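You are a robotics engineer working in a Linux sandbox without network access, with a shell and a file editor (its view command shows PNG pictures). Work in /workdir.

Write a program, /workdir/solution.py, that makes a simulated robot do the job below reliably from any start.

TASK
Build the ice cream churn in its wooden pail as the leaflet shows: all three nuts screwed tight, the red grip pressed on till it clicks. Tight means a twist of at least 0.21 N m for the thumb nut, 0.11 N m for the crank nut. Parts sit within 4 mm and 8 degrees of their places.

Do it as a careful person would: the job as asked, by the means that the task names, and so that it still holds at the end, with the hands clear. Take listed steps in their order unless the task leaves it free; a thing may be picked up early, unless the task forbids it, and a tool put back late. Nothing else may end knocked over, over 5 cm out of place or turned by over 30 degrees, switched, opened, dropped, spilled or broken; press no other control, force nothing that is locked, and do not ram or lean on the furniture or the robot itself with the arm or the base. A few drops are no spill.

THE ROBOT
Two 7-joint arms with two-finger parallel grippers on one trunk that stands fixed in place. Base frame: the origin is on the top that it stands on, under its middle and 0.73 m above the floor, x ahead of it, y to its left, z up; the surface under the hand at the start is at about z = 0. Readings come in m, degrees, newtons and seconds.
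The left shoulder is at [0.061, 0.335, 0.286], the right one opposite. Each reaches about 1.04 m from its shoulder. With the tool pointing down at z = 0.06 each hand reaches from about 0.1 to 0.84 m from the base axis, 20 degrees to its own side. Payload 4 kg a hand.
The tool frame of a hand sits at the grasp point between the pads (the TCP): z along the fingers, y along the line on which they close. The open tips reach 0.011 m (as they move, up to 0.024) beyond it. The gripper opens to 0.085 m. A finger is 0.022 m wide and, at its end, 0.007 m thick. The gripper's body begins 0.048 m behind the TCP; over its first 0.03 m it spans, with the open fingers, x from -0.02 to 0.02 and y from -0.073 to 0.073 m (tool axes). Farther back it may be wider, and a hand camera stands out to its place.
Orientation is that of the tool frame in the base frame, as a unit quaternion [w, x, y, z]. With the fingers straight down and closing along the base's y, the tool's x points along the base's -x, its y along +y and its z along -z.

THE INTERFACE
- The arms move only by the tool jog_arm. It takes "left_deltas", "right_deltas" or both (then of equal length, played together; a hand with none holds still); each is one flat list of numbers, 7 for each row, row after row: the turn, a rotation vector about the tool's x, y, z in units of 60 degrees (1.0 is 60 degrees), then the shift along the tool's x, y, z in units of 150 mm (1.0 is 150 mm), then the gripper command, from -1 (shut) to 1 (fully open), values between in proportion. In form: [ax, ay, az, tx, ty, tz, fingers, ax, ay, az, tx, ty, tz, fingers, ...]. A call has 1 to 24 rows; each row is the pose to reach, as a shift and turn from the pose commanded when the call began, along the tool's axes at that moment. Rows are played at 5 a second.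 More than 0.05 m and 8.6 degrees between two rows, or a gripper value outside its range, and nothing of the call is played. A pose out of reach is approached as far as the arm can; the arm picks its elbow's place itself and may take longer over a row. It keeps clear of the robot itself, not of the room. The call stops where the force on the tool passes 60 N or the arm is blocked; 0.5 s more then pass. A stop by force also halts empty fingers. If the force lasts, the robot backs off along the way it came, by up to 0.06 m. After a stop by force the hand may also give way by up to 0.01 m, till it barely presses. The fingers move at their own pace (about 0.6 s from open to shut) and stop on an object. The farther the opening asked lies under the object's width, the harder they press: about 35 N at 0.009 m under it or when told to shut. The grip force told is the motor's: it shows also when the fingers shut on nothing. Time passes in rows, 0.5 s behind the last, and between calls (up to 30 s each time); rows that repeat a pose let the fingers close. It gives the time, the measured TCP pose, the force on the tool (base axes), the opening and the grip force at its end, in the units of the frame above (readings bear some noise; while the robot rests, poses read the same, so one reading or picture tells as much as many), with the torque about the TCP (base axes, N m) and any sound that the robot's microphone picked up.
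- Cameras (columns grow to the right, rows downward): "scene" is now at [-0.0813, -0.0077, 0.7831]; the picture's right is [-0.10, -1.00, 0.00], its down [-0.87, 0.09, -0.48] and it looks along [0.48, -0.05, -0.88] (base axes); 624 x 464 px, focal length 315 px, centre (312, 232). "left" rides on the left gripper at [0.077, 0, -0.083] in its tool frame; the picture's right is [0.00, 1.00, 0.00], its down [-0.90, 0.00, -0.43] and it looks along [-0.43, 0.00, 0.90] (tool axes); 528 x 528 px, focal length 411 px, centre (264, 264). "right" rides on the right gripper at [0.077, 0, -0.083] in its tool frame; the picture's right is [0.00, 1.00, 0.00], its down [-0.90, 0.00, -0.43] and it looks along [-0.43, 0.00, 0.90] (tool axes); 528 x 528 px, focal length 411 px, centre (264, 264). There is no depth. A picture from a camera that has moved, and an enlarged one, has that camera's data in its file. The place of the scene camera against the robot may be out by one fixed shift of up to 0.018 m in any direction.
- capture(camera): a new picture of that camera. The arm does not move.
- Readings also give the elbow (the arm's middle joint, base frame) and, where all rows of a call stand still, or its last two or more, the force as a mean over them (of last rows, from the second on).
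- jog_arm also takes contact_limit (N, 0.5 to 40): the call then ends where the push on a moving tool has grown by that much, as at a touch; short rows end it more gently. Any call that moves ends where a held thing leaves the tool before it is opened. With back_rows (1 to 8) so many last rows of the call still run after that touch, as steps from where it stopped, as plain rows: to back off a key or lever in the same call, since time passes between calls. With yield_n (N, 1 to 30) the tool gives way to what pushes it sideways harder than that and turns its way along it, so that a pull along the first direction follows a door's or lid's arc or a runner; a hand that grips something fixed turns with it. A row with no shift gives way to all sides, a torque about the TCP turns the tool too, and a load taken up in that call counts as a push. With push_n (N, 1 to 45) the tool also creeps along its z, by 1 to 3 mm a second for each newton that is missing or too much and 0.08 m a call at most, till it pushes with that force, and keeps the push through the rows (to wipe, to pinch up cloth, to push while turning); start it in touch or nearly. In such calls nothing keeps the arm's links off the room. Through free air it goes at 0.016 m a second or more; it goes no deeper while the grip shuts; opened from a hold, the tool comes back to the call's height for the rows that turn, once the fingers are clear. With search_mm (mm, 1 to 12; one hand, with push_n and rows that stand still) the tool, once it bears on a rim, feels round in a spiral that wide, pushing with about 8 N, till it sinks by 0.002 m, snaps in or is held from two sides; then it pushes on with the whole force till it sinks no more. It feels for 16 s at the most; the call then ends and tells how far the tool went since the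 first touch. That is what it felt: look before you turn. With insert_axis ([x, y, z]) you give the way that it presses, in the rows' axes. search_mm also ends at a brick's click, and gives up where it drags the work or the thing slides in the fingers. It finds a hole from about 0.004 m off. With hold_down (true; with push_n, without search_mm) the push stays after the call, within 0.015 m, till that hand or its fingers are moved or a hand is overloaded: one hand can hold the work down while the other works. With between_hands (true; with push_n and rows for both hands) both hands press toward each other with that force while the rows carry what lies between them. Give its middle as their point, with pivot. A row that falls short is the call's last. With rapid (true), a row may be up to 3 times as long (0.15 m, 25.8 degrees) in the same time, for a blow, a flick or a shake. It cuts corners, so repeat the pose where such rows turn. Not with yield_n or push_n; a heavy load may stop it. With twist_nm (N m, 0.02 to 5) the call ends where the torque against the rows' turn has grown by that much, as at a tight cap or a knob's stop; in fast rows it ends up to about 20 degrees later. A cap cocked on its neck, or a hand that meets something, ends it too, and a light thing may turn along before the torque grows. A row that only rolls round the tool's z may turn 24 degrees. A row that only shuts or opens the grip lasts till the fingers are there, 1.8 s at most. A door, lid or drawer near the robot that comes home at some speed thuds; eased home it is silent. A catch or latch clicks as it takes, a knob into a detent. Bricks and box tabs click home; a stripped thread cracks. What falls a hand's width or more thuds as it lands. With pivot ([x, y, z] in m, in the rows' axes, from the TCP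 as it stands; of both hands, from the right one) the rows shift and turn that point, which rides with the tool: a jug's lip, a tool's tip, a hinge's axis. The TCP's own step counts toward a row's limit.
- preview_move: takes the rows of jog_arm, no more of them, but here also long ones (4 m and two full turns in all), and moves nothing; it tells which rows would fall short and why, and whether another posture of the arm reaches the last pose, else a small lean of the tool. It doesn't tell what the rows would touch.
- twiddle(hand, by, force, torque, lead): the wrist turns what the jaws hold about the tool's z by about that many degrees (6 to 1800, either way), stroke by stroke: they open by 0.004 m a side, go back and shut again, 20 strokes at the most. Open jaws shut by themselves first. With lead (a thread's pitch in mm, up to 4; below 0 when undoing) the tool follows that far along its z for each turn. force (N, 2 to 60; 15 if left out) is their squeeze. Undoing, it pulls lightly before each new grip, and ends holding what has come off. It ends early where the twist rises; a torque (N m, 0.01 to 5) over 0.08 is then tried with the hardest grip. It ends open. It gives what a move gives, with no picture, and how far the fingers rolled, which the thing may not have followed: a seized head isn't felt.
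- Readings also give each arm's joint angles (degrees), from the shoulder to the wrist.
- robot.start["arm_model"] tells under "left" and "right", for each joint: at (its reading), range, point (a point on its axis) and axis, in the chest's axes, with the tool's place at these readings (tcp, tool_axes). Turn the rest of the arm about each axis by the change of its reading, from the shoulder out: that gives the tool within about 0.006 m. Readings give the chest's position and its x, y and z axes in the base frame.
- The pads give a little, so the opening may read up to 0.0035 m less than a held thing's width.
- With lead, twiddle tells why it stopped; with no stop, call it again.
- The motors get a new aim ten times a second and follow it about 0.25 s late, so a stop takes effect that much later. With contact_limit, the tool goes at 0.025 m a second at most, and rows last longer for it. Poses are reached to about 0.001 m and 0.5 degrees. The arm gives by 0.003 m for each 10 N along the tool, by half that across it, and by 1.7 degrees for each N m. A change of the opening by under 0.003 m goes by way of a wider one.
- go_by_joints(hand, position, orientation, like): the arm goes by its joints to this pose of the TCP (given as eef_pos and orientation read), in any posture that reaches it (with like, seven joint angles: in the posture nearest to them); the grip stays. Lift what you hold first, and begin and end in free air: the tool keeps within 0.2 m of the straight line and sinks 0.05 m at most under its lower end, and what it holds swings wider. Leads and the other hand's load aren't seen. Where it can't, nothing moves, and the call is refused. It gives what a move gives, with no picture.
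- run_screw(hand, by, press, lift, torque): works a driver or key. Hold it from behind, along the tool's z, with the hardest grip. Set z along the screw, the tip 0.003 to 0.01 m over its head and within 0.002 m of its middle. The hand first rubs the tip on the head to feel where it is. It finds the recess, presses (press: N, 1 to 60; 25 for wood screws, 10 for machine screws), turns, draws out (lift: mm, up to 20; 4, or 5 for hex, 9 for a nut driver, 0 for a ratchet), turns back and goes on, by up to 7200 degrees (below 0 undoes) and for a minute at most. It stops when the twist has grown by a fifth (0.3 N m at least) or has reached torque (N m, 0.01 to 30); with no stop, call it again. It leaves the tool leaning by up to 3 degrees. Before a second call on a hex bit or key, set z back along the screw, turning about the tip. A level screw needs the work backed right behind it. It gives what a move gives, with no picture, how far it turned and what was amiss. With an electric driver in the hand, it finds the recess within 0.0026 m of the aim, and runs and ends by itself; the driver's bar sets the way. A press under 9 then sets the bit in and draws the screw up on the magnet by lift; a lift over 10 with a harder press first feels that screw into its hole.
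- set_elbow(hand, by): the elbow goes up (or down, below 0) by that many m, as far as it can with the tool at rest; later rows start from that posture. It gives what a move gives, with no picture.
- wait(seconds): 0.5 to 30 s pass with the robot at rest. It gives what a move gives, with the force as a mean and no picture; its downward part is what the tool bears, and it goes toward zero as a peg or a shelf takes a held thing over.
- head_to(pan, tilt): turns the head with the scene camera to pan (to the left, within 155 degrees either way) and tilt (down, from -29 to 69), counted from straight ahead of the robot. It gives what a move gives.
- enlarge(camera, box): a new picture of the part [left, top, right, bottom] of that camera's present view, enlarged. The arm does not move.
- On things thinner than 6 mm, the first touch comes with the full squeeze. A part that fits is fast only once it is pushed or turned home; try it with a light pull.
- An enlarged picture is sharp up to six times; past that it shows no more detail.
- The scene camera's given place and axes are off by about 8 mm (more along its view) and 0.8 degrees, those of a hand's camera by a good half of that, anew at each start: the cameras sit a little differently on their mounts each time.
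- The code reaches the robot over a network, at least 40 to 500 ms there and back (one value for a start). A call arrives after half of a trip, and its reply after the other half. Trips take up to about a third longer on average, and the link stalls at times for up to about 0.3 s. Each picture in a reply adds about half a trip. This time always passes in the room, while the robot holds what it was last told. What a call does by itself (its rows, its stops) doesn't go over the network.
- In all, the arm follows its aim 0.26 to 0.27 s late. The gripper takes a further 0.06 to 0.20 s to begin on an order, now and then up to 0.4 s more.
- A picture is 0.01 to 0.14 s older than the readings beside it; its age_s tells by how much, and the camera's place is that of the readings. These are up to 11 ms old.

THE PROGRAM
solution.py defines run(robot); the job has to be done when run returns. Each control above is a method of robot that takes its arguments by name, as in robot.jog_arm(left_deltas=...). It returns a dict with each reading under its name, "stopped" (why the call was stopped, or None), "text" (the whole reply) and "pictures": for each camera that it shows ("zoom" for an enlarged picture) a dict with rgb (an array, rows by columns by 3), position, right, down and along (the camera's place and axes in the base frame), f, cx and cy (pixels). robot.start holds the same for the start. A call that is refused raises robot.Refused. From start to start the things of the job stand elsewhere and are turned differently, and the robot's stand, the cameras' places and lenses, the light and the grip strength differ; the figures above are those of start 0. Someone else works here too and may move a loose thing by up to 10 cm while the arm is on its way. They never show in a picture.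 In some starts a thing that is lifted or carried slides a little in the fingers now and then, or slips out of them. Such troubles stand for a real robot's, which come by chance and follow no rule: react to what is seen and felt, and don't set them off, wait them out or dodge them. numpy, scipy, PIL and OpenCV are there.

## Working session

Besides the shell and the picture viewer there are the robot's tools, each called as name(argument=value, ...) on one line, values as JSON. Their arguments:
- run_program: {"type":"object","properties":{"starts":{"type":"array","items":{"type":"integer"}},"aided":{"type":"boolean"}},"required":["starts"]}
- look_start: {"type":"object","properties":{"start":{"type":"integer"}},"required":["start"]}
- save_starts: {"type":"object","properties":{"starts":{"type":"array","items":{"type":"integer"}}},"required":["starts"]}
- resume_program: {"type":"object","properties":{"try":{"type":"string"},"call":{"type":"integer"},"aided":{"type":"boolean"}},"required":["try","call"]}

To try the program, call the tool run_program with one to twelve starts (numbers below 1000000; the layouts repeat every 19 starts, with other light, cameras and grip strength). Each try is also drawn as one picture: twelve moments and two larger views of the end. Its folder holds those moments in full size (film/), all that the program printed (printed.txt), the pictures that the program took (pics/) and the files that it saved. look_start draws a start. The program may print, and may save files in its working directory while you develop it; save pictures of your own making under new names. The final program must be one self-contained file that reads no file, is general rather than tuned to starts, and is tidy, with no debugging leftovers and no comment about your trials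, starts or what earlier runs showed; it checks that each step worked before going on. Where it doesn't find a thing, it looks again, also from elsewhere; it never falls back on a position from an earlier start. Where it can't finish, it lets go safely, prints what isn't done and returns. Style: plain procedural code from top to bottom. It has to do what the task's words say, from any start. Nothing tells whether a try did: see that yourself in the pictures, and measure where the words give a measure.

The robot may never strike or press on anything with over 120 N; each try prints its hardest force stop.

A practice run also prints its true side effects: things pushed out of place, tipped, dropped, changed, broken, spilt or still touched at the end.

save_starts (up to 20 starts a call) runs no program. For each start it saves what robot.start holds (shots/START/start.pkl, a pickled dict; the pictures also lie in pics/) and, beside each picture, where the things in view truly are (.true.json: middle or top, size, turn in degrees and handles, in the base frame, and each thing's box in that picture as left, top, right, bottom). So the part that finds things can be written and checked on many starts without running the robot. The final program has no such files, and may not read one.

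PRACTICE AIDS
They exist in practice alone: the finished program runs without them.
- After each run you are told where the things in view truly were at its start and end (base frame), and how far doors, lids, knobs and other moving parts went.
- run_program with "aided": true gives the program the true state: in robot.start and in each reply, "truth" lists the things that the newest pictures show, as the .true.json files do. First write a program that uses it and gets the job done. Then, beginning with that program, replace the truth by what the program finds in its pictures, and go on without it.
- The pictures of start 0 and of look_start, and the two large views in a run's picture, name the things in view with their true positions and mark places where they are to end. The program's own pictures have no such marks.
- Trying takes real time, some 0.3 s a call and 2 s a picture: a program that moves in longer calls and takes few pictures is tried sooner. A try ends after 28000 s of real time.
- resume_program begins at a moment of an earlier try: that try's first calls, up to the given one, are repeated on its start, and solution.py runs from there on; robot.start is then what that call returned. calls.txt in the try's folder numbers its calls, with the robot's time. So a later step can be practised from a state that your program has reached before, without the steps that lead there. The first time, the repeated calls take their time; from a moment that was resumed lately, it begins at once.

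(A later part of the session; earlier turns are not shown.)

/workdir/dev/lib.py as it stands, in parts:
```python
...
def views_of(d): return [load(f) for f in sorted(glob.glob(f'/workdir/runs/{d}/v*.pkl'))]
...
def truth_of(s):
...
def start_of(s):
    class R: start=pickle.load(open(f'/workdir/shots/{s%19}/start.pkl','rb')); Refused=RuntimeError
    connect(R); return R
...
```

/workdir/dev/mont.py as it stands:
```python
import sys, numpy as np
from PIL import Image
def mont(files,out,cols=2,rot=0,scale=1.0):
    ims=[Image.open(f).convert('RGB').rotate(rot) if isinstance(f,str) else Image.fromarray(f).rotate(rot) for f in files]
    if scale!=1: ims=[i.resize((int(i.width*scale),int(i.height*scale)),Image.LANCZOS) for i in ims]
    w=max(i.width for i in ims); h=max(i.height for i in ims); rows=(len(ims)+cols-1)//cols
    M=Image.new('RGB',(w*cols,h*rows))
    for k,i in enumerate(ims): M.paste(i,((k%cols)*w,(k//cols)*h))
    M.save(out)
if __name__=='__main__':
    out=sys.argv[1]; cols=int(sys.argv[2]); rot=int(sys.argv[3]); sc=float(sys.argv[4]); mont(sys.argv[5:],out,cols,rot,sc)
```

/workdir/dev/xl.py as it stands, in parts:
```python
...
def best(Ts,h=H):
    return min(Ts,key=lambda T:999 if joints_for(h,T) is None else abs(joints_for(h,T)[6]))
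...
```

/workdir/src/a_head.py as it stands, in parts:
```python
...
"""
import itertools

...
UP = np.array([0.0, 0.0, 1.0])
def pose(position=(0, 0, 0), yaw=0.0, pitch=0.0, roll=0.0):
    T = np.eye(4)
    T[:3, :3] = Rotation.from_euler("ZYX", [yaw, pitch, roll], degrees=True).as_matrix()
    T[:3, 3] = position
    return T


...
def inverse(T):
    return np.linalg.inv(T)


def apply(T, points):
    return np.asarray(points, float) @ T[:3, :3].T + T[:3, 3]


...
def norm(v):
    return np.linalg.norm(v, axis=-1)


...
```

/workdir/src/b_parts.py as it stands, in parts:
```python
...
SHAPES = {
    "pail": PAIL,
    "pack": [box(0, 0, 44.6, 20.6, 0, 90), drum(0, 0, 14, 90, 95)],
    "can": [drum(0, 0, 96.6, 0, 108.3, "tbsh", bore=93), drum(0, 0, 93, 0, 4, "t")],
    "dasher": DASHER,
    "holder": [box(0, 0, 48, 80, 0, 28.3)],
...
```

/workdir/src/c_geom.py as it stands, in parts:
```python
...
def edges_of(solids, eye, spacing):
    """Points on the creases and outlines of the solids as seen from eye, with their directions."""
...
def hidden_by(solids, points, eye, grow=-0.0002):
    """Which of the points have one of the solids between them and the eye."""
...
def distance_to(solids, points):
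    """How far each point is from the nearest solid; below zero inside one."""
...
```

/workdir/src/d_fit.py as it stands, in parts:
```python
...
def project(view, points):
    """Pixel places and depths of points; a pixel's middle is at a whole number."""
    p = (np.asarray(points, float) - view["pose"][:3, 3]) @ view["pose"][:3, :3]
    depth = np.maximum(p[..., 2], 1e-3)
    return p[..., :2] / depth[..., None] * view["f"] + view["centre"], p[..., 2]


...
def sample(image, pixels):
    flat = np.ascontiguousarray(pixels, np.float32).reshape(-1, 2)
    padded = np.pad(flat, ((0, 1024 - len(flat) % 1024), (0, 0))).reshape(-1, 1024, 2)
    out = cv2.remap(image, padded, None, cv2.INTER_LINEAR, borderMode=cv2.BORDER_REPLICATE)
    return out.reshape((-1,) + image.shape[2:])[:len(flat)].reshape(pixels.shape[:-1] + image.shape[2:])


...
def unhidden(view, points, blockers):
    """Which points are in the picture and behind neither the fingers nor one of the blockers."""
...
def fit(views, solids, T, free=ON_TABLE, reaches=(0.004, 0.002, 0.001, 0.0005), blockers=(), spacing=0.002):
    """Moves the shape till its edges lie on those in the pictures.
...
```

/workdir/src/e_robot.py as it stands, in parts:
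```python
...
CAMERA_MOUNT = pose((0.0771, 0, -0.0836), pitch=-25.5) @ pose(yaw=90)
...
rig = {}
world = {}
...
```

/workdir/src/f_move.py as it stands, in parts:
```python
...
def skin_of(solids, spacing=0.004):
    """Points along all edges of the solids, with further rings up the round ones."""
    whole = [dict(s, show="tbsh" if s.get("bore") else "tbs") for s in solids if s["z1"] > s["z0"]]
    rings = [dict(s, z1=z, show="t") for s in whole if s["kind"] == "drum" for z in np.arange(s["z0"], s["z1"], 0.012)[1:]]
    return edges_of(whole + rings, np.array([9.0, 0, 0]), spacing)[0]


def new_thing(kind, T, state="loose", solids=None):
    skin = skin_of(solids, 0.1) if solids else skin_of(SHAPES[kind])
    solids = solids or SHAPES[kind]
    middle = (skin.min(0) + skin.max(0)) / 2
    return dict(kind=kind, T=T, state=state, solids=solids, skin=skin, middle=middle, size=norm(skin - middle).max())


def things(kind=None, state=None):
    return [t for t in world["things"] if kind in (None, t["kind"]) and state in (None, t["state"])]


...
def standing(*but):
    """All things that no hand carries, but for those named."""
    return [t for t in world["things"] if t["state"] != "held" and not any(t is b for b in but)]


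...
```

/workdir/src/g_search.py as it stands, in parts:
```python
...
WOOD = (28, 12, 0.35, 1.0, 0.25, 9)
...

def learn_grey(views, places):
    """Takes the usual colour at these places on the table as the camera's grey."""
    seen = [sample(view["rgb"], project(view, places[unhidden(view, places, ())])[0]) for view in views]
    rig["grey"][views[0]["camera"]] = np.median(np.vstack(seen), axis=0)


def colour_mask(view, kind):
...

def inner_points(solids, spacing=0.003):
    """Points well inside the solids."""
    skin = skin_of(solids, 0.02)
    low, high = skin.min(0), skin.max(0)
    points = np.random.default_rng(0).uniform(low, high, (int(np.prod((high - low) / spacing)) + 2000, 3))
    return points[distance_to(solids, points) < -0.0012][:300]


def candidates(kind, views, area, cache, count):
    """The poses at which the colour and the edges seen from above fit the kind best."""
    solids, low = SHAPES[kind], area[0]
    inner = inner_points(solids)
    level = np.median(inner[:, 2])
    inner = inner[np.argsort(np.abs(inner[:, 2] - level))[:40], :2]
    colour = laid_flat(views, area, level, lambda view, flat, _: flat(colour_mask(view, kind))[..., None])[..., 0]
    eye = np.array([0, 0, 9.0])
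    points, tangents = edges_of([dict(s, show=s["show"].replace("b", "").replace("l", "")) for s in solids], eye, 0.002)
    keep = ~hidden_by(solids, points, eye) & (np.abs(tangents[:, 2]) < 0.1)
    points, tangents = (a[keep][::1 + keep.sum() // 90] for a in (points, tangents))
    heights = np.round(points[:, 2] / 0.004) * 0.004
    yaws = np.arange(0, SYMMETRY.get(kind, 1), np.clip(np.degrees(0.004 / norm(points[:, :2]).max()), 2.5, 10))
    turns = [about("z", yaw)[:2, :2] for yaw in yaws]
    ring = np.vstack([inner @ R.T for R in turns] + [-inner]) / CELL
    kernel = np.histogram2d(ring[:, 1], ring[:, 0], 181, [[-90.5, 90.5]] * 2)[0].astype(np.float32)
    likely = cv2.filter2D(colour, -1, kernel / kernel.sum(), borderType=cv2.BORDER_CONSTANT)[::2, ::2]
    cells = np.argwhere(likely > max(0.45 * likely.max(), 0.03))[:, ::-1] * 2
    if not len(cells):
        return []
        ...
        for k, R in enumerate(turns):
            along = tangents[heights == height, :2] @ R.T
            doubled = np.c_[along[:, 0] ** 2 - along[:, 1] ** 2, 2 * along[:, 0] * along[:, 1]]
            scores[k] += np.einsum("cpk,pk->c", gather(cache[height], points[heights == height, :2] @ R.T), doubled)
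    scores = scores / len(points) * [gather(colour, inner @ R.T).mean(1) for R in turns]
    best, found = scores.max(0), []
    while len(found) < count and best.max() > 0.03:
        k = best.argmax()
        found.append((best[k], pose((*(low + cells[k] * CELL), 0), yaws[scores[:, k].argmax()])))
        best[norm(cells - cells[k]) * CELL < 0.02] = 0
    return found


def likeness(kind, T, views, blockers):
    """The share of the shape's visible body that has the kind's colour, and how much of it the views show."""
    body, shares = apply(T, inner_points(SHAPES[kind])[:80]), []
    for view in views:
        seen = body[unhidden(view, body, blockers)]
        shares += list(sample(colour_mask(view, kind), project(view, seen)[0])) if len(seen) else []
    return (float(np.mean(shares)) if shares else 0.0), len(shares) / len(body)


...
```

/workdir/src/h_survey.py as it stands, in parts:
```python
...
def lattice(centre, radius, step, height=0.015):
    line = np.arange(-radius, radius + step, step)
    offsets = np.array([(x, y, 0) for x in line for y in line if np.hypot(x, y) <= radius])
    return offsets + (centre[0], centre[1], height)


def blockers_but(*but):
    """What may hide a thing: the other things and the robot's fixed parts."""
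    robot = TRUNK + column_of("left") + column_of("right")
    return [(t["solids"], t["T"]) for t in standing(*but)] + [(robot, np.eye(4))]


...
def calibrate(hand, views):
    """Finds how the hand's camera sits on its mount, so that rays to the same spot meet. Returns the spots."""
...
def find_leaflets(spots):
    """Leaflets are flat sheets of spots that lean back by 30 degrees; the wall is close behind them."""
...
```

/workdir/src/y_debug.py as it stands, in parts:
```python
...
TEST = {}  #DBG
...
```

```bash
cd /workdir && python3 - <<'E'
p='src/g_search.py'; s=open(p).read()
a=s.index('WOOD = '); b=s.index('def learn_grey')
s=s[:a]+'''WOOD, GREEN, BRASS = (29, 8, 0.25, 1, 0.3, 9), (137, 11, 0.15, 1, 0.25, 9), (58, 22, 0.12, 1, 0.75, 9)
COLOURS = {
    "pail": WOOD, "holder": WOOD, "rack": WOOD, "bridge": GREEN, "crank": GREEN, "thumb nut": BRASS, "bush": BRASS,
    "slat": (21, 6, 0.5, 1, 0.3, 9), "pack": (215, 14, 0.25, 1, 0.25, 9), "mould": (93, 14, 0.3, 1, 0.2, 9),
    "grip": (0, 12, 0.3, 1, 0.25, 9), "crank nut": (0, 180, 0, 0.3, 0, 0.68), "can": (0, 180, 0, 0.16, 0.25, 9),
    "lid": (0, 180, 0, 0.16, 1, 9), "dasher": (0, 180, 0, 0.16, 0.8, 9), "table": (0, 180, 0, 0.1, 0.35, 9)}
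SYMMETRY = {"pail": 180, "pack": 180, "dasher": 180, "holder": 180, "slat": 180, "bridge": 180, "rack": 180, "crank": 360}
PARTS = {"pail": 1, "pack": 6, "can": 1, "dasher": 1, "slat": 2, "lid": 1, "bridge": 1, "thumb nut": 2, "bush": 1,
         "crank": 1, "crank nut": 1, "grip": 1}
COUNTS = dict(PARTS, holder=1, rack=1, mould=6)
RESTS = {"slat": pose((0, 0, 0.008))}


'''+s[b:]
s=s.replace('''def candidates(kind, views, area, cache, count):
    """The poses at which the colour and the edges seen from above fit the kind best."""
    solids, low = SHAPES[kind], area[0]
    inner = inner_points(solids)
''','''def candidates(kind, rest, views, area, cache, count):
    """The poses at which the colour and the edges seen from above fit the kind best."""
    solids, low = SHAPES[kind], area[0]
    inner = apply(rest, inner_points(kind))
''')
s=s.replace('''    eye = np.array([0, 0, 9.0])
    points, tangents = edges_of([dict(s, show=s["show"].replace("b", "").replace("l", "")) for s in solids], eye, 0.002)
    keep = ~hidden_by(solids, points, eye) & (np.abs(tangents[:, 2]) < 0.1)
    points, tangents = (a[keep][::1 + keep.sum() // 90] for a in (points, tangents))
''','''    eye = apply(inverse(rest), 9 * UP)
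    points, tangents = edges_of(solids, eye, 0.002)
    keep = ~hidden_by(solids, points, eye, 0.0001 * 0) if False else ~hidden_by(solids, points + 0.0005 * eye / 9, eye, 0.0002)
    points, tangents = apply(rest, points), tangents @ rest[:3, :3].T
    keep &= np.abs(tangents[:, 2]) < 0.5
    points, tangents = (a[keep][::1 + keep.sum() // 90] for a in (points, tangents))
''').replace("~hidden_by(solids, points, eye, 0.0001 * 0) if False else ","")
s=s.replace('''yaws[scores[:, k].argmax()])))''','''yaws[scores[:, k].argmax()]) @ rest))''')
s=s.replace('''def inner_points(solids, spacing=0.003):
    """Points well inside the solids."""
    skin = skin_of(solids, 0.02)
    low, high = skin.min(0), skin.max(0)
    points = np.random.default_rng(0).uniform(low, high, (int(np.prod((high - low) / spacing)) + 2000, 3))
    return points[distance_to(solids, points) < -0.0012][:300]
''','''@functools.cache
def inner_points(kind):
    """Points well inside the shape."""
    skin = skin_of(SHAPES[kind], 0.02)
    points = np.random.default_rng(0).uniform(skin.min(0), skin.max(0), (20000, 3))
    return points[distance_to(SHAPES[kind], points) < -0.0012][:300]
''')
a=s.index('def likeness')
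s=s[:a]+'''def colour_share(kind, points, views, blockers):
    """The share of the points that have the kind's colour, and in how many views a point is seen."""
    shares = []
    for view in views:
        seen = points[unhidden(view, points, blockers)]
        shares += list(sample(colour_mask(view, kind), project(view, seen)[0])) if len(seen) else []
    return (float(np.mean(shares)) if shares else 0.0), len(shares) / len(points)


def overlaps(kind, T, others):
    body = apply(T, inner_points(kind))
    return any((distance_to(t["solids"], apply(inverse(t["T"]), body)) < 0).mean() > 0.15 for t in others)


def free_on_table(kind, T):
    """The ways in which a thing at T can be off while it stays on the table, in its own axes."""
    upright = np.abs(T[2, :3]) > 0.7
    return (*np.where(upright, 0, 0.02), *np.where(upright & [True, True, kind in SYMMETRY], 0.5, 0))


def find(kinds, views, centre, radius):
    """Adds to the known things those of these kinds that the views show on the work table near the centre."""
    area, cache, proposals = np.array([centre[:2] - radius, centre[:2] + radius]), {}, []
    blockers = blockers_but()
    for kind in kinds:
        missing = COUNTS[kind] - len(things(kind))
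        if not missing:
            continue
        for _, T in candidates(kind, RESTS.get(kind, np.eye(4)), views, area, cache, COUNTS[kind] + 3):
            if overlaps(kind, T, standing()):
                continue
            T, support = fit(views, SHAPES[kind], T, free_on_table(kind, T), (0.005, 0.003, 0.002), blockers, 0.003)
            colour, seen = colour_share(kind, apply(T, inner_points(kind)[:80]), views, blockers)
            around = lattice(T[:3, 3], 0.05 + norm(inner_points(kind)[:, :2]).max(), 0.02, 0)
            table = colour_share("table", around, views, blockers + [(SHAPES[kind], T)])[0]
            TEST.setdefault('props', []).append((kind, T, _, support, colour, seen, table))  #DBG
            if support > 0.72 and colour > 0.5 and table > 0.4 and seen > (0.9 if kind in PARTS else 0.3):
                proposals.append((support, kind, T))
    for _, kind, T in sorted(proposals, key=lambda p: -p[0]):
        if len(things(kind)) < COUNTS[kind] and not overlaps(kind, T, standing()):
            world["things"].append(new_thing(kind, T, "loose" if kind in PARTS else "fixed"))


def find_all(views, centre, radius):
    for kinds in (("pail", "can", "lid", "bridge"), ("pack", "dasher", "holder", "rack", "mould"), PARTS):
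        find(kinds, views, centre, radius)


'''
open(p,'w').write(s)
p='src/a_head.py'; s=open(p).read(); s=s.replace("import itertools","import functools\nimport itertools"); open(p,'w').write(s)
E
cat > dev/t11.py <<'E'
exec(open('/workdir/dev/lib.py').read())
def survey_data(d):
    s=int(d.split('start')[1]); start_of(s); vs=views_of(d)[:13]
    learn_grey(vs,lattice((0.35,-0.25),0.45,0.04)); spots=calibrate('right',vs); world['things']=find_leaflets(spots)
    return s,vs
if __name__=='__main__':
  for d in sys.argv[1:]:
    s,vs=survey_data(d); tr=truth_of(s); TEST['props']=[]
    c=[T for k,T in tr if k=='pail'][0][:3,3]; t0=time.time()
    find_all(vs,c,0.55); print('time',time.time()-t0,'missing',{k:n-len(things(k)) for k,n in PARTS.items() if n>len(things(k))})
    for kind in COUNTS:
        out=[]
        for k,T,sc,sup,col,seen,tab in TEST['props']:
            if k!=kind: continue
            e=min([norm(T[:2,3]-U[:2,3]) for k,U in tr if k==kind] or [0.999]); a=any(t['T'] is T for t in things())
            if a or sup>0.55: out.append(f"{'*' if a else ''}{sc:.2f}/{sup:.2f}/{col:.2f}/{seen:.1f}/{tab:.2f}:{e*1e3:.0f}")
        print(f"{kind:9s}",' '.join(out))
E
python3 dev/t11.py 025_start23 025_start30 025_start36 025_start37
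```

```text
mount right [ 2.42 -1.38 -1.45] [-0.126 -0.201  0.03 ] 1284 0.00025
leaflet [ 0.4954 -0.0508] 0.0 0.396 707
time 21.20960831642151 missing {'slat': 2, 'crank': 1}
pail      *0.48/0.97/0.84/9.1/0.90:1
pack      *0.68/0.94/0.92/2.5/0.96:2 *0.66/0.92/0.84/9.8/0.81:1 *0.64/0.90/0.87/9.5/0.89:1 *0.63/0.89/0.85/10.7/0.93:1 *0.61/0.93/0.91/8.8/0.90:1 *0.60/0.94/0.87/8.2/0.89:1 0.13/0.58/0.70/9.2/0.87:16
can       *0.80/0.92/1.00/5.8/0.94:1
dasher    *0.39/0.93/0.84/4.8/0.96:1
slat      
lid       *0.76/0.88/0.96/6.9/1.00:1
bridge    *0.63/0.96/0.95/8.0/0.76:1 0.40/0.77/0.87/7.9/0.75:22 0.39/0.78/0.82/7.8/0.77:23 0.33/0.68/0.78/8.1/0.73:43
thumb nut *0.65/0.98/0.85/4.3/0.97:1 0.51/0.76/0.76/2.8/0.99:276 *0.46/0.91/0.80/4.0/0.94:1
bush      *0.73/0.92/0.99/2.8/0.99:2 0.52/0.76/0.89/4.2/0.97:275 0.42/0.73/0.87/4.0/0.95:294
crank     
crank nut *0.52/0.93/0.83/5.3/1.00:999
grip      *0.70/0.92/0.90/7.0/0.98:999
holder    *0.53/0.89/0.93/3.8/0.96:999 0.43/0.73/0.92/1.3/0.97:999
rack      
mould     *0.52/0.89/0.92/2.4/0.95:999 *0.24/0.91/0.94/1.0/0.62:999 *0.22/0.91/0.93/1.8/0.93:999 0.15/0.55/0.75/1.2/0.68:999 0.10/0.61/0.56/2.4/0.97:999 0.07/0.55/0.55/1.7/0.67:999 0.05/0.61/0.59/2.7/0.97:999
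mount right [ 1.82  0.85 -8.14] [0.294 0.187 0.09 ] 1273 0.00024
leaflet [ 0.7376 -0.2489] 45.5 0.405 768
time 20.95708656311035 missing {'slat': 2}
pail      *0.57/0.95/0.81/7.5/0.96:1
pack      *0.67/0.93/0.86/6.9/0.88:1 *0.66/0.94/0.95/3.7/0.83:2 *0.65/0.90/0.91/6.2/0.97:3 *0.65/0.86/0.96/5.8/0.98:1 *0.63/0.87/0.90/5.0/0.94:1 *0.56/0.89/0.86/5.1/0.94:1
can       *0.76/0.80/1.00/6.3/0.84:1
dasher    *0.41/0.89/0.95/4.8/0.96:2
slat      
lid       *0.73/0.90/0.95/6.2/0.85:2 0.41/0.88/0.77/1.9/0.43:335
bridge    *0.64/0.98/0.96/4.4/0.94:2 0.42/0.74/0.81/4.6/0.95:22 0.42/0.78/0.94/4.2/0.91:21 0.32/0.72/0.87/3.8/0.88:43
thumb nut *0.74/0.91/0.95/3.1/0.87:2 0.58/0.79/0.78/7.0/0.99:437 *0.55/0.92/0.97/3.2/1.00:336
bush      *0.71/0.89/0.87/7.0/0.98:2 0.60/0.61/1.00/3.1/0.90:440 0.49/0.63/1.00/3.1/1.00:181
crank     *0.48/0.92/0.85/4.5/0.99:1
crank nut *0.62/0.87/0.93/4.7/1.00:999 0.32/0.70/0.99/1.0/0.50:999 0.32/0.64/0.47/1.5/0.41:999
grip      *0.60/0.86/0.92/6.4/0.97:999
holder    0.54/0.77/0.97/3.0/0.87:999 *0.48/0.87/0.93/4.0/0.83:999 0.41/0.68/0.87/3.0/0.85:999 0.35/0.67/0.89/2.9/0.80:999
rack      *0.58/0.90/0.88/2.2/0.83:999 0.58/0.70/0.83/2.5/0.86:999 0.36/0.68/0.80/2.7/0.88:999
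mould     *0.54/0.83/0.89/2.0/0.93:999 *0.51/0.86/0.91/2.5/0.97:999 *0.37/0.91/0.94/1.1/0.65:999 *0.24/0.89/0.93/1.1/0.57:999 0.14/0.69/0.98/0.7/0.65:999
mount right [-4.   -2.64  1.44] [-0.19  -0.312  0.658] 1057 0.00024
leaflet [ 0.5436 -0.1057] 0.5 0.393 485
time 23.70454168319702 missing {'slat': 2}
pail      *0.56/0.96/0.86/9.1/0.89:0
pack      *0.70/0.93/0.92/6.2/0.99:0 *0.67/0.89/0.94/4.9/0.83:1 *0.63/0.91/0.92/8.6/0.94:1 *0.62/0.90/0.87/8.3/0.94:0 *0.61/0.93/0.91/6.1/0.98:1 *0.61/0.91/0.92/7.0/0.86:1
can       *0.76/0.90/1.00/5.0/0.96:1
dasher    *0.37/0.90/0.90/5.6/0.89:1
slat      0.15/0.71/0.62/2.7/1.00:428
lid       *0.76/0.88/0.97/7.0/1.00:0 0.24/0.84/0.72/1.9/0.97:256
bridge    *0.59/0.96/0.95/8.1/0.77:0 0.39/0.74/0.83/8.4/0.74:22 0.37/0.79/0.84/7.8/0.78:23 0.29/0.68/0.70/8.6/0.71:46
thumb nut *0.75/0.99/0.98/3.0/1.00:1 *0.74/0.94/0.99/5.0/0.97:145 0.51/0.72/0.86/2.4/0.99:340
bush      *0.68/0.89/1.00/2.4/0.99:1 0.60/0.66/1.00/5.0/0.98:254 0.60/0.69/1.00/3.0/1.00:339
crank     *0.45/0.96/0.88/6.0/0.99:1 0.21/0.64/0.78/6.2/0.94:59
crank nut *0.63/0.82/0.90/9.3/1.00:999 0.17/0.70/0.53/1.4/0.99:999
grip      *0.51/0.84/0.94/5.0/0.89:999
holder    *0.57/0.89/0.98/3.4/0.92:999 0.53/0.76/1.00/1.6/0.85:999 0.38/0.63/1.00/1.0/0.55:999
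rack      0.39/0.71/0.92/1.4/0.83:999 0.30/0.65/0.78/1.6/0.45:999
mould     *0.58/0.91/0.95/1.8/0.99:999 *0.41/0.88/0.96/2.6/0.92:999 0.22/0.63/0.81/1.0/0.81:999 0.12/0.58/0.99/1.9/0.79:999
mount right [ 1.62 -0.32  1.23] [-0.378  0.192 -0.464] 1808 0.00022
leaflet [ 0.5446 -0.461 ] 0.5 0.449 935
leaflet [ 0.2314 -0.505 ] 5.5 0.209 37
time 25.716994047164917 missing {'pack': 4, 'dasher': 1, 'slat': 2, 'bridge': 1, 'grip': 1}
pail      *0.56/1.00/0.89/4.5/0.99:1
pack      *0.70/0.97/0.96/3.0/0.97:2 *0.70/0.98/0.98/1.0/0.95:2 0.68/0.75/0.99/0.9/0.97:1 0.21/0.60/0.64/1.0/0.91:18 0.68/0.75/0.99/0.9/0.99:1
can       *0.70/0.93/1.00/4.0/0.87:1
dasher    
slat      
lid       *0.76/0.93/0.94/6.3/1.00:1
bridge    
thumb nut 0.58/0.75/0.82/1.0/1.00:165 *0.55/0.94/0.87/1.6/1.00:1 *0.45/1.00/0.70/2.0/0.98:1
bush      *0.73/0.97/0.99/1.0/1.00:1 0.49/0.66/0.98/1.4/1.00:163
crank     *0.58/0.98/0.93/5.8/1.00:1 0.28/0.67/0.77/5.6/0.99:60 0.22/0.57/0.99/1.0/0.97:363
crank nut *0.60/0.95/0.90/3.0/1.00:999
grip      
holder    
rack      0.29/0.57/1.00/1.0/0.31:999
mould     0.51/0.91/1.00/0.1/0.53:999 0.49/1.00/1.00/0.1/0.70:999
```

```bash
cd /workdir && cat > dev/t13.py <<'E'
exec(open('/workdir/dev/t11.py').read().split("if __name__")[0])
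say=lambda *a:None
P=apply(inverse(CAMERA_MOUNT),[(0,0,0.02),(0,0,0.12)])
for d in sys.argv[1:]:
    s,vs=survey_data(d); full=rig['mount']['right']
    print(d)
    for sub in (vs[::2],vs[1::2],vs[:5],vs[5:]):
        try: calibrate('right',sub)
        except Trouble as e: print(e); continue
        e=(apply(CAMERA_MOUNT@rig['mount']['right'],P)-apply(CAMERA_MOUNT@full,P))*1e3
        print('  ',e.round(2).tolist())
E
python3 dev/t13.py 025_start23 025_start30 025_start36 025_start37
```

```text
025_start23
   [[1.08, 0.71, -0.72], [0.91, 0.56, -0.72]]
   [[-1.24, 0.21, 2.57], [-1.25, 0.25, 2.57]]
   [[-0.08, 0.56, 0.05], [-0.07, 0.46, 0.05]]
   [[-0.55, -0.07, 1.29], [-0.6, -0.07, 1.29]]
025_start30
   [[-0.75, -0.11, 1.88], [-0.74, -0.16, 1.88]]
   [[1.17, 1.81, -6.4], [0.7, 1.96, -6.4]]
   [[-0.07, -0.19, 0.27], [0.15, -0.37, 0.27]]
   [[0.15, -0.17, -0.35], [0.12, -0.08, -0.35]]
025_start36
   [[-0.32, 0.81, -0.55], [-0.19, 0.59, -0.55]]
   [[-0.23, -0.49, -0.76], [-0.12, -0.43, -0.75]]
   [[1.02, 0.91, -0.05], [0.86, 0.75, -0.05]]
   [[-1.73, -0.33, -1.58], [-1.39, -0.25, -1.58]]
025_start37
   [[0.13, -0.03, 0.43], [0.1, 0.04, 0.43]]
   [[0.84, 0.34, 0.64], [0.56, 0.23, 0.64]]
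   [[-0.18, -0.09, -0.7], [-0.05, -0.05, -0.7]]
   [[-0.75, -0.45, -0.19], [-0.62, -0.29, -0.19]]
```

```bash
cd /workdir && for r in 014 015 017 018 019 020 021; do d=$(ls -d runs/${r}_*); echo "== $d"; sed -n '/^def run/,$p' $d/solution.py | cut -c1-250; done; tail -22 runs/019_start12/printed.txt | cut -c1-220
```

```text
== runs/014_start12
def run(robot):
    setup12(robot); TEST['jpg']=0; take(H)
    T=at(P12['bridge']); G=grasp(60,0,2.5,38,yaw=180)
    held=pick('bridge',T,G,38,lift=0.25,opening=16)
    goal=goal_of([PAILT@pose((0,0,0.150),yaw=a) for a in (0,180)],held)
    put('bridge',goal,held,0.058,over=0.003,slow=0.035,z=0.30); let_go()
    say('BRIDGE DONE')
    T=at(P12['nut1']); G=grasp(0,0,5,29,yaw=near_yaw(0,T[:3,3],1))
    held=pick('thumb nut',T,G,29,lift=0.25)
    goal=goal_of([PAILT@pose((0.101,0,0.165),yaw=a) for a in range(0,360,10)],held)
    put('thumb nut',goal,held,0.018,over=0.0,slow=0.018,z=0.30,limit=4)
    take(H)
    say('NUT ON')
    for k in range(3):
        r=call('twiddle',hand=H,by=720,lead=1.25,torque=0.3); st('tw'); take(H)
        say('part at',show(inverse(goal)@tool(H)@held))
        if r['stopped']: break
== runs/015_start12
def run(robot):
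    setup12(robot); TEST['jpg']=0; take(H)
    T=at(P12['bridge']); G=grasp(72,0,2.5,38,yaw=180)
    held=pick('bridge',T,G,38,lift=0.25,opening=16)
    goal=goal_of([PAILT@pose((0,0,0.150),yaw=a) for a in (0,180)],held)
    put('bridge',goal,held,0.058,over=0.003,slow=0.035,z=0.30); let_go()
    say('BRIDGE DONE')
    T=at(P12['nut1']); G=grasp(0,0,5,29,yaw=near_yaw(0,T[:3,3],1))
    held=pick('thumb nut',T,G,29,lift=0.25)
    goal=goal_of([PAILT@pose((0.101,0,0.165),yaw=a) for a in range(0,360,10)],held)
    put('thumb nut',goal,held,0.018,over=0.0,slow=0.018,z=0.30,limit=4)
    take(H)
    say('NUT ON')
    for k in range(3):
        r=call('twiddle',hand=H,by=720,lead=1.25,torque=0.3); st('tw'); take(H)
        say('part at',show(inverse(goal)@tool(H)@held))
        if r['stopped']: break
== runs/017_start12
def run(robot):
    setup12(robot); TEST['jpg']=0; take(H)
    jog(H,[raised(tool(H),0.1)])
    T=at(P12['bush']); G=grasp(0,0,13.7,30,yaw=near_yaw(0,T[:3,3],1))
    held=pick('bush',T,G,30,lift=0.25)
    C=pose((0.3298,-0.1994,0),-89.96)
    goal=goal_of([C@pose((0,0,0.1523),yaw=a) for a in range(0,360,10) if abs(wrap(yaw_of(pose(yaw=a)@G)-90,180))<6],held)
    put('bush',goal,held,0.056,over=0.002,slow=0.035,z=0.30); let_go(up=0.05)
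    v=take_close(H,C[:3,3]+np.array(list(itertools.product((-0.02,0.02),(-0.02,0.02),(0.165,0.205)))))
    D,s=fit([v],SHAPES['dasher'][:4],C@pose((0,0,0.016)),(0.002,0.002,0,0,0,0.2),(0.002,0.001,0.0005),[(SHAPES['bush'],goal),(SHAPES['bridge'],C@pose((0,0,0.15)))],0.0007); say('dasher',show(D),s,v['n'])
    say('BUSH DONE')
    T=at(P12['crank']); G=grasp(0,0,3,26,yaw=180)
    held=pick('crank',T,G,26,lift=0.25,free=(0.02,0.02,0,0,0,0.2))
    goal=goal_of([D@pose((0,0,0.1553),yaw=a) for a in (0,180)],held)
    put('crank',goal,held,0.036,over=0.002,slow=0.02,z=0.30); let_go()
    say('CRANK DONE',show(goal))
    T=at(P12['cnut']); G=grasp(0,0,5,27.5,yaw=near_yaw(0,T[:3,3],1))
    held=pick('crank nut',T,G,27.5,lift=0.25)
    goal=goal_of([D@pose((0,0,0.1708),yaw=a) for a in range(0,360,10)],held)
    put('crank nut',goal,held,0.02,over=0.0,slow=0.02,z=0.30,limit=4)
    take(H)
    say('NUT ON')
    for k in range(2):
        r=call('twiddle',hand=H,by=240,lead=1.0,torque=0.16); st('tw'); take(H)
        say('part at',show(inverse(goal)@tool(H)@held))
        if r['stopped']: break
== runs/018_start12
def run(robot):
    setup12(robot); TEST['jpg']=0; take(H)
    C=pose((0.3296,-0.1992,0),-89.96)
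    jog(H,[aim(C[:3,3]+UP*(0.1985+reach_of_tips(0.028)),yaw_of(tool(H))+180)])
    for k in range(8):
        q7=reading(H,'joint angles')[6]
        roll(H,q7-150,turn=24); say('q',reading(H,'joint angles'))
        set_fingers(H,0.012); st('gripped')
        push=10 if k%2==0 else 25
        jog(H,[],rest=5,push_n=push); st('pushed')
        r=roll(H,300,turn=20,push_n=push,twist_nm=0.16,rest=0); st('rolled'); say('q',reading(H,'joint angles'))
        z=tool(H)[2,3]
        set_fingers(H,0.038); st('open'); take(H)
        if r['stopped']: break
== runs/019_start12
def run(robot):
    setup12(robot); TEST['jpg']=1
    C=pose((0.3296,-0.1992,0),-89.96); say('crank',crank_now(C))
    z=0.1985+reach_of_tips(0.028); mid=near_yaw(0,C[:3,3],1)
    for k in range(20):
        jog(H,[aim(C[:3,3]+UP*z,mid+60)],turn=24 if k else 8,step=0.002)
        set_fingers(H,0.0); z0=tool(H)[2,3]
        jog(H,[],rest=3,push_n=12); F=reading(H,'wrist_force'); z1=tool(H)[2,3]
        r=roll(H,120,turn=15,push_n=12,twist_nm=0.16); z2=tool(H)[2,3]; F2=reading(H,'wrist_force'); M=reading(H,'moment'); y=yaw_of(tool(H))
        jog(H,[raised(tool(H),0.0005)]); set_fingers(H,0.038)
        say(k,'z',round(z0*1e3,1),round(z1*1e3,1),round(z2*1e3,1),'F',F[2],F2[2],'M',M[2],'yaw',round(y),'q3',reading(H,'joint angles')[2],'crank',crank_now(C) if k%3==0 or r['stopped'] else '')
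        z-=0.001/3
        if r['stopped']: break
== runs/020_start12
def run(robot):
    setup12(robot); TEST['jpg']=1
    C=pose((0.3312,-0.2,0),-89.96); take(H)
    z=0.1935+reach_of_tips(0.028); mid=near_yaw(0,C[:3,3],1)
    for k in range(2): jog(H,[aim(C[:3,3]+UP*z,mid+60)],turn=24,step=0.002); st('at')
    set_fingers(H,0.0)
    T=aim_of(H); a=0
    for depth in (0,0.0018,0.0036,0.0054):
        jog(H,[raised(T,-depth)@pose(yaw=a)],rest=3); st('pushed')
        out=[]
        for k in range(5):
            a+=5; jog(H,[raised(T,-depth)@pose(yaw=a)],rest=2); out.append((reading(H,'moment')[2],reading(H,'wrist_force')[2]))
        say(depth,np.array(out).T,tool(H)[2,3]); take(H)
    jog(H,[T@pose(yaw=a)]); set_fingers(H,0.038); jog(H,[raised(tool(H),0.08)]); v=take(H)
    best=max((fit([v],SHAPES['crank'],C@pose((0,0,0.1727),yaw=a),(0.001,0.001,0,0,0,0.2),(0.003,0.001)) for a in range(0,360,10)),key=lambda r:r[1])
    K,s=fit([v],SHAPES['crank'],best[0],(0.001,0.001,0.001,0.01,0.01,0.2),(0.002,0.001,0.0005)); say('crank',show(K),s)
    T=at(P12['grip']); G=grasp(0,0,21,24,yaw=near_yaw(0,T[:3,3],1)+60)
    held=pick('grip',T,G,24,lift=0.28)
    goal=goal_of([K@pose((0.062,0,0.009),yaw=a) for a in range(0,360,10)],held)
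    put('grip',goal,held,0.045,over=0.0,slow=0.045,z=0.33,limit=5); take(H)
    for k in range(6):
        r=jog(H,[raised(aim_of(H),-0.002)],step=0.001,rest=2); st('press'); say('part at',show(inverse(goal)@tool(H)@held))
    let_go()
== runs/021_start12
def run(robot):
    setup12(robot); TEST['jpg']=1
    C=pose((0.3312,-0.2,0),-89.96); take(H)
    z=0.1935+reach_of_tips(0.028)
    jog(H,[aim(C[:3,3]+UP*z,0)],turn=24,step=0.002)
    # left hand as a stop at azimuth 135
    S=pose(C[:3,3]+UP*0.203,135)@pose((0.054,0,0),pitch=60)@pose(yaw=0)@POINTING_DOWN@pose((0,0,-0.024))
    for rollv in (0,180,90,-90): say(rollv,joints_for('left',S@pose(yaw=rollv)))
    S=S@pose(yaw=90)
    rig['gap']['left']=0
    travel('left',S@pose((0,0,-0.10))); r=jog('left',[S],step=0.01,contact_limit=5); st('left','left'); take('left'); take('scene')
    for k in range(4):
        jog(H,[aim(C[:3,3]+UP*z,0)],turn=24,step=0.002)
        set_fingers(H,0.0); r=roll(H,40,turn=4,twist_nm=0.05); st('rolled'); st('left','left')
        if r['stopped']: break
        set_fingers(H,0.038)
    take(H)
    T=aim_of(H)@pose(yaw=-6)
    for a in range(0,44,2):
        r=jog(H,[T@pose(yaw=a)]); say(a,round(mom(),3),round(yaw_of(tool(H)),1),reading('left','mean force'))
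        if a%10==0: take_close(H,C[:3,3]+np.array([(0.02,0.02,0.2),(-0.02,-0.02,0.2),(-0.02,0.02,0.18),(0.02,-0.02,0.18)]))
[1 832s] crank (-84, 1)
[8 847s] 0 z 222.3 222.2 221.6 F 12.2 11.5 M 0.05 yaw -34 q3 -6.8 crank (-180, 8)
[14 860s] 1 z 217.7 217.6 217.6 F 13.9 10.4 M 0.02 yaw -34 q3 -50.3 crank 
[20 872s] 2 z 217.6 217.5 217.1 F 13.4 11.6 M 0.05 yaw -34 q3 -68.3 crank 
[27 884s] 3 z 217.7 217.6 217.0 F 12.3 12.6 M 0.03 yaw -34 q3 -68.5 crank (-84, 27)
[33 896s] 4 z 217.8 217.5 216.7 F 11.9 11.0 M 0.02 yaw -34 q3 -71.4 crank 
[39 908s] 5 z 216.8 216.6 216.2 F 12.4 10.1 M 0.02 yaw -34 q3 -68.4 crank 
[46 920s] 6 z 216.9 216.6 216.1 F 13.1 10.7 M -0.01 yaw -34 q3 -72.3 crank (-180, 46)
[52 932s] 7 z 215.5 214.7 214.3 F 10.1 9.9 M 0.04 yaw -34 q3 -74.7 crank 
[58 944s] 8 z 215.5 215.0 214.8 F 12.6 9.1 M 0.01 yaw -34 q3 -78.7 crank 
[65 956s] 9 z 214.8 214.5 213.7 F 11.9 10.5 M 0.01 yaw -34 q3 -75.1 crank (90, 65)
[71 968s] 10 z 215.1 215.0 214.6 F 13.1 13.9 M 0.04 yaw -34 q3 -79.1 crank 
[77 980s] 11 z 214.7 214.4 213.8 F 11.9 11.3 M 0.0 yaw -34 q3 -76.4 crank 
[84 991s] 12 z 214.6 214.4 214.1 F 13.0 10.9 M 0.03 yaw -34 q3 -73.5 crank (-84, 84)
[90 1004s] 13 z 213.8 213.5 213.0 F 12.2 11.5 M 0.03 yaw -34 q3 -75.6 crank 
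[96 1016s] 14 z 213.4 213.0 212.7 F 13.3 10.2 M 0.06 yaw -34 q3 -72.9 crank 
[103 1027s] 15 z 213.0 212.6 212.2 F 12.9 11.0 M 0.0 yaw -34 q3 -76.9 crank (-90, 103)
[107 1037s]    < jog_arm {'push_n': 12, 'twist_nm': 0.16} stopped in row 8 (right hand): the torque grew by the amount asked; the commanded pose is now the measured one
[110 1040s] 16 z 212.9 212.4 211.8 F 13.3 0.7 M -0.02 yaw -30 q3 -76.7 crank (-102, 110)
```

```bash
cd /workdir && grep -h -A3 "twiddle" runs/015_start12/printed.txt | cut -c1-330 | head -24; sed -n '/^def run/,$p' runs/023_start12/solution.py | cut -c1-220; tail -12 runs/023_start12/printed.txt | cut -c1-250; python3 - <<'E'
exec(open('/workdir/dev/lib.py').read())
for v in views_of('015_start12')[-5:]: print(v['n'],v['now']['right_joint angles'],v['now']['right_finger_gap'],v['now']['right_eef_pos'])
E
```

```text
[43 562s]    < twiddle {'hand': 'right', 'by': 720, 'lead': 1.25, 'torque': 0.3} fingers rolled: 720.0 | strokes: 6
[43 562s] tw p [ 329.1 -300.6  198.8] yaw 3.1 gap 44.9 gf 0.1 F [0.04, -0.07, 0.04] M [ 0.   -0.02  0.  ]
[44 562s] part at [-0.43 -1.39  4.82] ypr [ 0.05  0.24 -0.37]
[45 623s]    < twiddle {'hand': 'right', 'by': 720, 'lead': 1.25, 'torque': 0.3} fingers rolled: 720.0 | strokes: 6
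[45 623s] tw p [ 329.2 -300.6  194.4] yaw 2.9 gap 44.9 gf 0.1 F [-0.13, 0.26, 0.03] M [ 0.   -0.03 -0.02]
[46 623s] part at [-0.56 -1.71  1.13] ypr [-0.15  1.15 -0.64]
[47 685s]    < twiddle {'hand': 'right', 'by': 720, 'lead': 1.25, 'torque': 0.3} fingers rolled: 720.0 | strokes: 6
[47 685s] tw p [ 329.6 -300.6  190.5] yaw 2.3 gap 45.1 gf 0.1 F [0.15, 0.15, 0.03] M [ 0.02 -0.01  0.03]
[48 685s] part at [-0.74 -1.85 -2.98] ypr [-0.96  1.58 -0.81]
def run(robot):
    setup12(robot); TEST['jpg']=1
    take(H); T=refine('grip',pose((0.304,-0.256,0.181)),free=(0.001,0.001,0.001,0,0,0))
    P=aim(T[:3,3]+UP*(0.0458+0.024),yaw_of(tool(H))+180)
    jog(H,[raised(P,0.006)],gap=0); jog(H,[raised(P,-0.004)],step=0.001,contact_limit=3); st('touch')
    T0=aim_of(H)
    for k in range(16):
        r=jog(H,[raised(aim_of(H) if k==0 else rig['aim'][H],-0.0007)],step=0.001,rest=2) if 0 else call('jog_arm',right_deltas=[0,0,0,0,0,0.0007/0.15,-1]*3); st('press')
        if reading(H,'wrist_force')[2]>45 or 'click' in r['text']: break
    print({k:v for k,v in r.items() if not k.startswith(('left','right','chest','head','text'))})
    jog(H,[raised(tool(H),0.06)]); refine('grip',T,free=(0.001,0.001,0.001,0,0,0))
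[11 1100s] press p [ 303.6 -256.9  245. ] yaw 11.9 gap 0.0 gf 20.9 F [-0.89, -1.76, 4.74] M [-0.04  0.02 -0.03]
[12 1101s] press p [ 303.5 -257.1  244.7] yaw 11.8 gap 0.0 gf 20.2 F [-1.35, -2.64, 6.36] M [-0.1  -0.01 -0.02]
[13 1103s] press p [ 303.3 -257.3  244.5] yaw 11.8 gap 0.0 gf 20.8 F [-1.14, -3.92, 8.07] M [-0.07  0.03  0.01]
[14 1104s] press p [ 303.4 -257.4  244.5] yaw 11.8 gap 0.0 gf 21.0 F [-1.57, -3.66, 8.32] M [-0.09  0.04  0.01]
[15 1106s] press p [ 303.8 -257.7  244.2] yaw 11.8 gap 0.0 gf 21.0 F [-1.91, -4.63, 10.41] M [-0.1   0.02  0.01]
[16 1107s] press p [ 303.6 -257.7  244.1] yaw 11.8 gap 0.0 gf 21.5 F [-2.17, -4.49, 12.98] M [-0.14  0.04 -0.02]
[17 1108s] press p [ 303.6 -257.7  244.1] yaw 11.8 gap 0.0 gf 20.7 F [-2.11, -4.57, 12.88] M [-0.11  0.03 -0.03]
[18 1110s] press p [ 303.6 -257.7  244. ] yaw 12.1 gap 0.0 gf 21.1 F [-2.28, -4.73, 15.52] M [-0.11  0.02 -0.03]
[19 1111s] press p [ 303.6 -257.7  244. ] yaw 12.1 gap 0.0 gf 20.8 F [-2.47, -4.8, 15.37] M [-0.1   0.03 -0.07]
[20 1112s] press p [ 303.4 -257.5  243.8] yaw 12.1 gap 0.0 gf 20.5 F [-2.88, -5.13, 17.92] M [-0.13 -0.01 -0.02]
{'stopped': None, 'time': 1112.5, 'pictures': {}}
[22 1114s] fit grip [ 302.46 -256.68  179.94] ypr [0. 0. 0.] d [-0.6  -0.57 -0.74] ypr [0. 0. 0.] 0.76 view 22
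39 [11.7, 2.5, 5.6, 123.7, 0.0, 54.0, -3.0] 0.03 [0.3302, -0.2996, 0.2107]
42 [11.2, 3.4, 5.8, 124.9, -0.5, 51.8, -1.9] 0.03 [0.3307, -0.301, 0.2011]
44 [4.8, 4.1, -1.1, 124.9, 0.0, 51.6, -2.8] 0.0449 [0.3298, -0.3011, 0.1985]
46 [2.4, 4.9, -2.7, 124.8, -0.7, 51.4, -1.7] 0.0449 [0.3297, -0.3013, 0.1946]
48 [1.2, 5.7, -3.7, 125.0, -1.0, 50.8, -2.1] 0.0451 [0.33, -0.3011, 0.1905]
```

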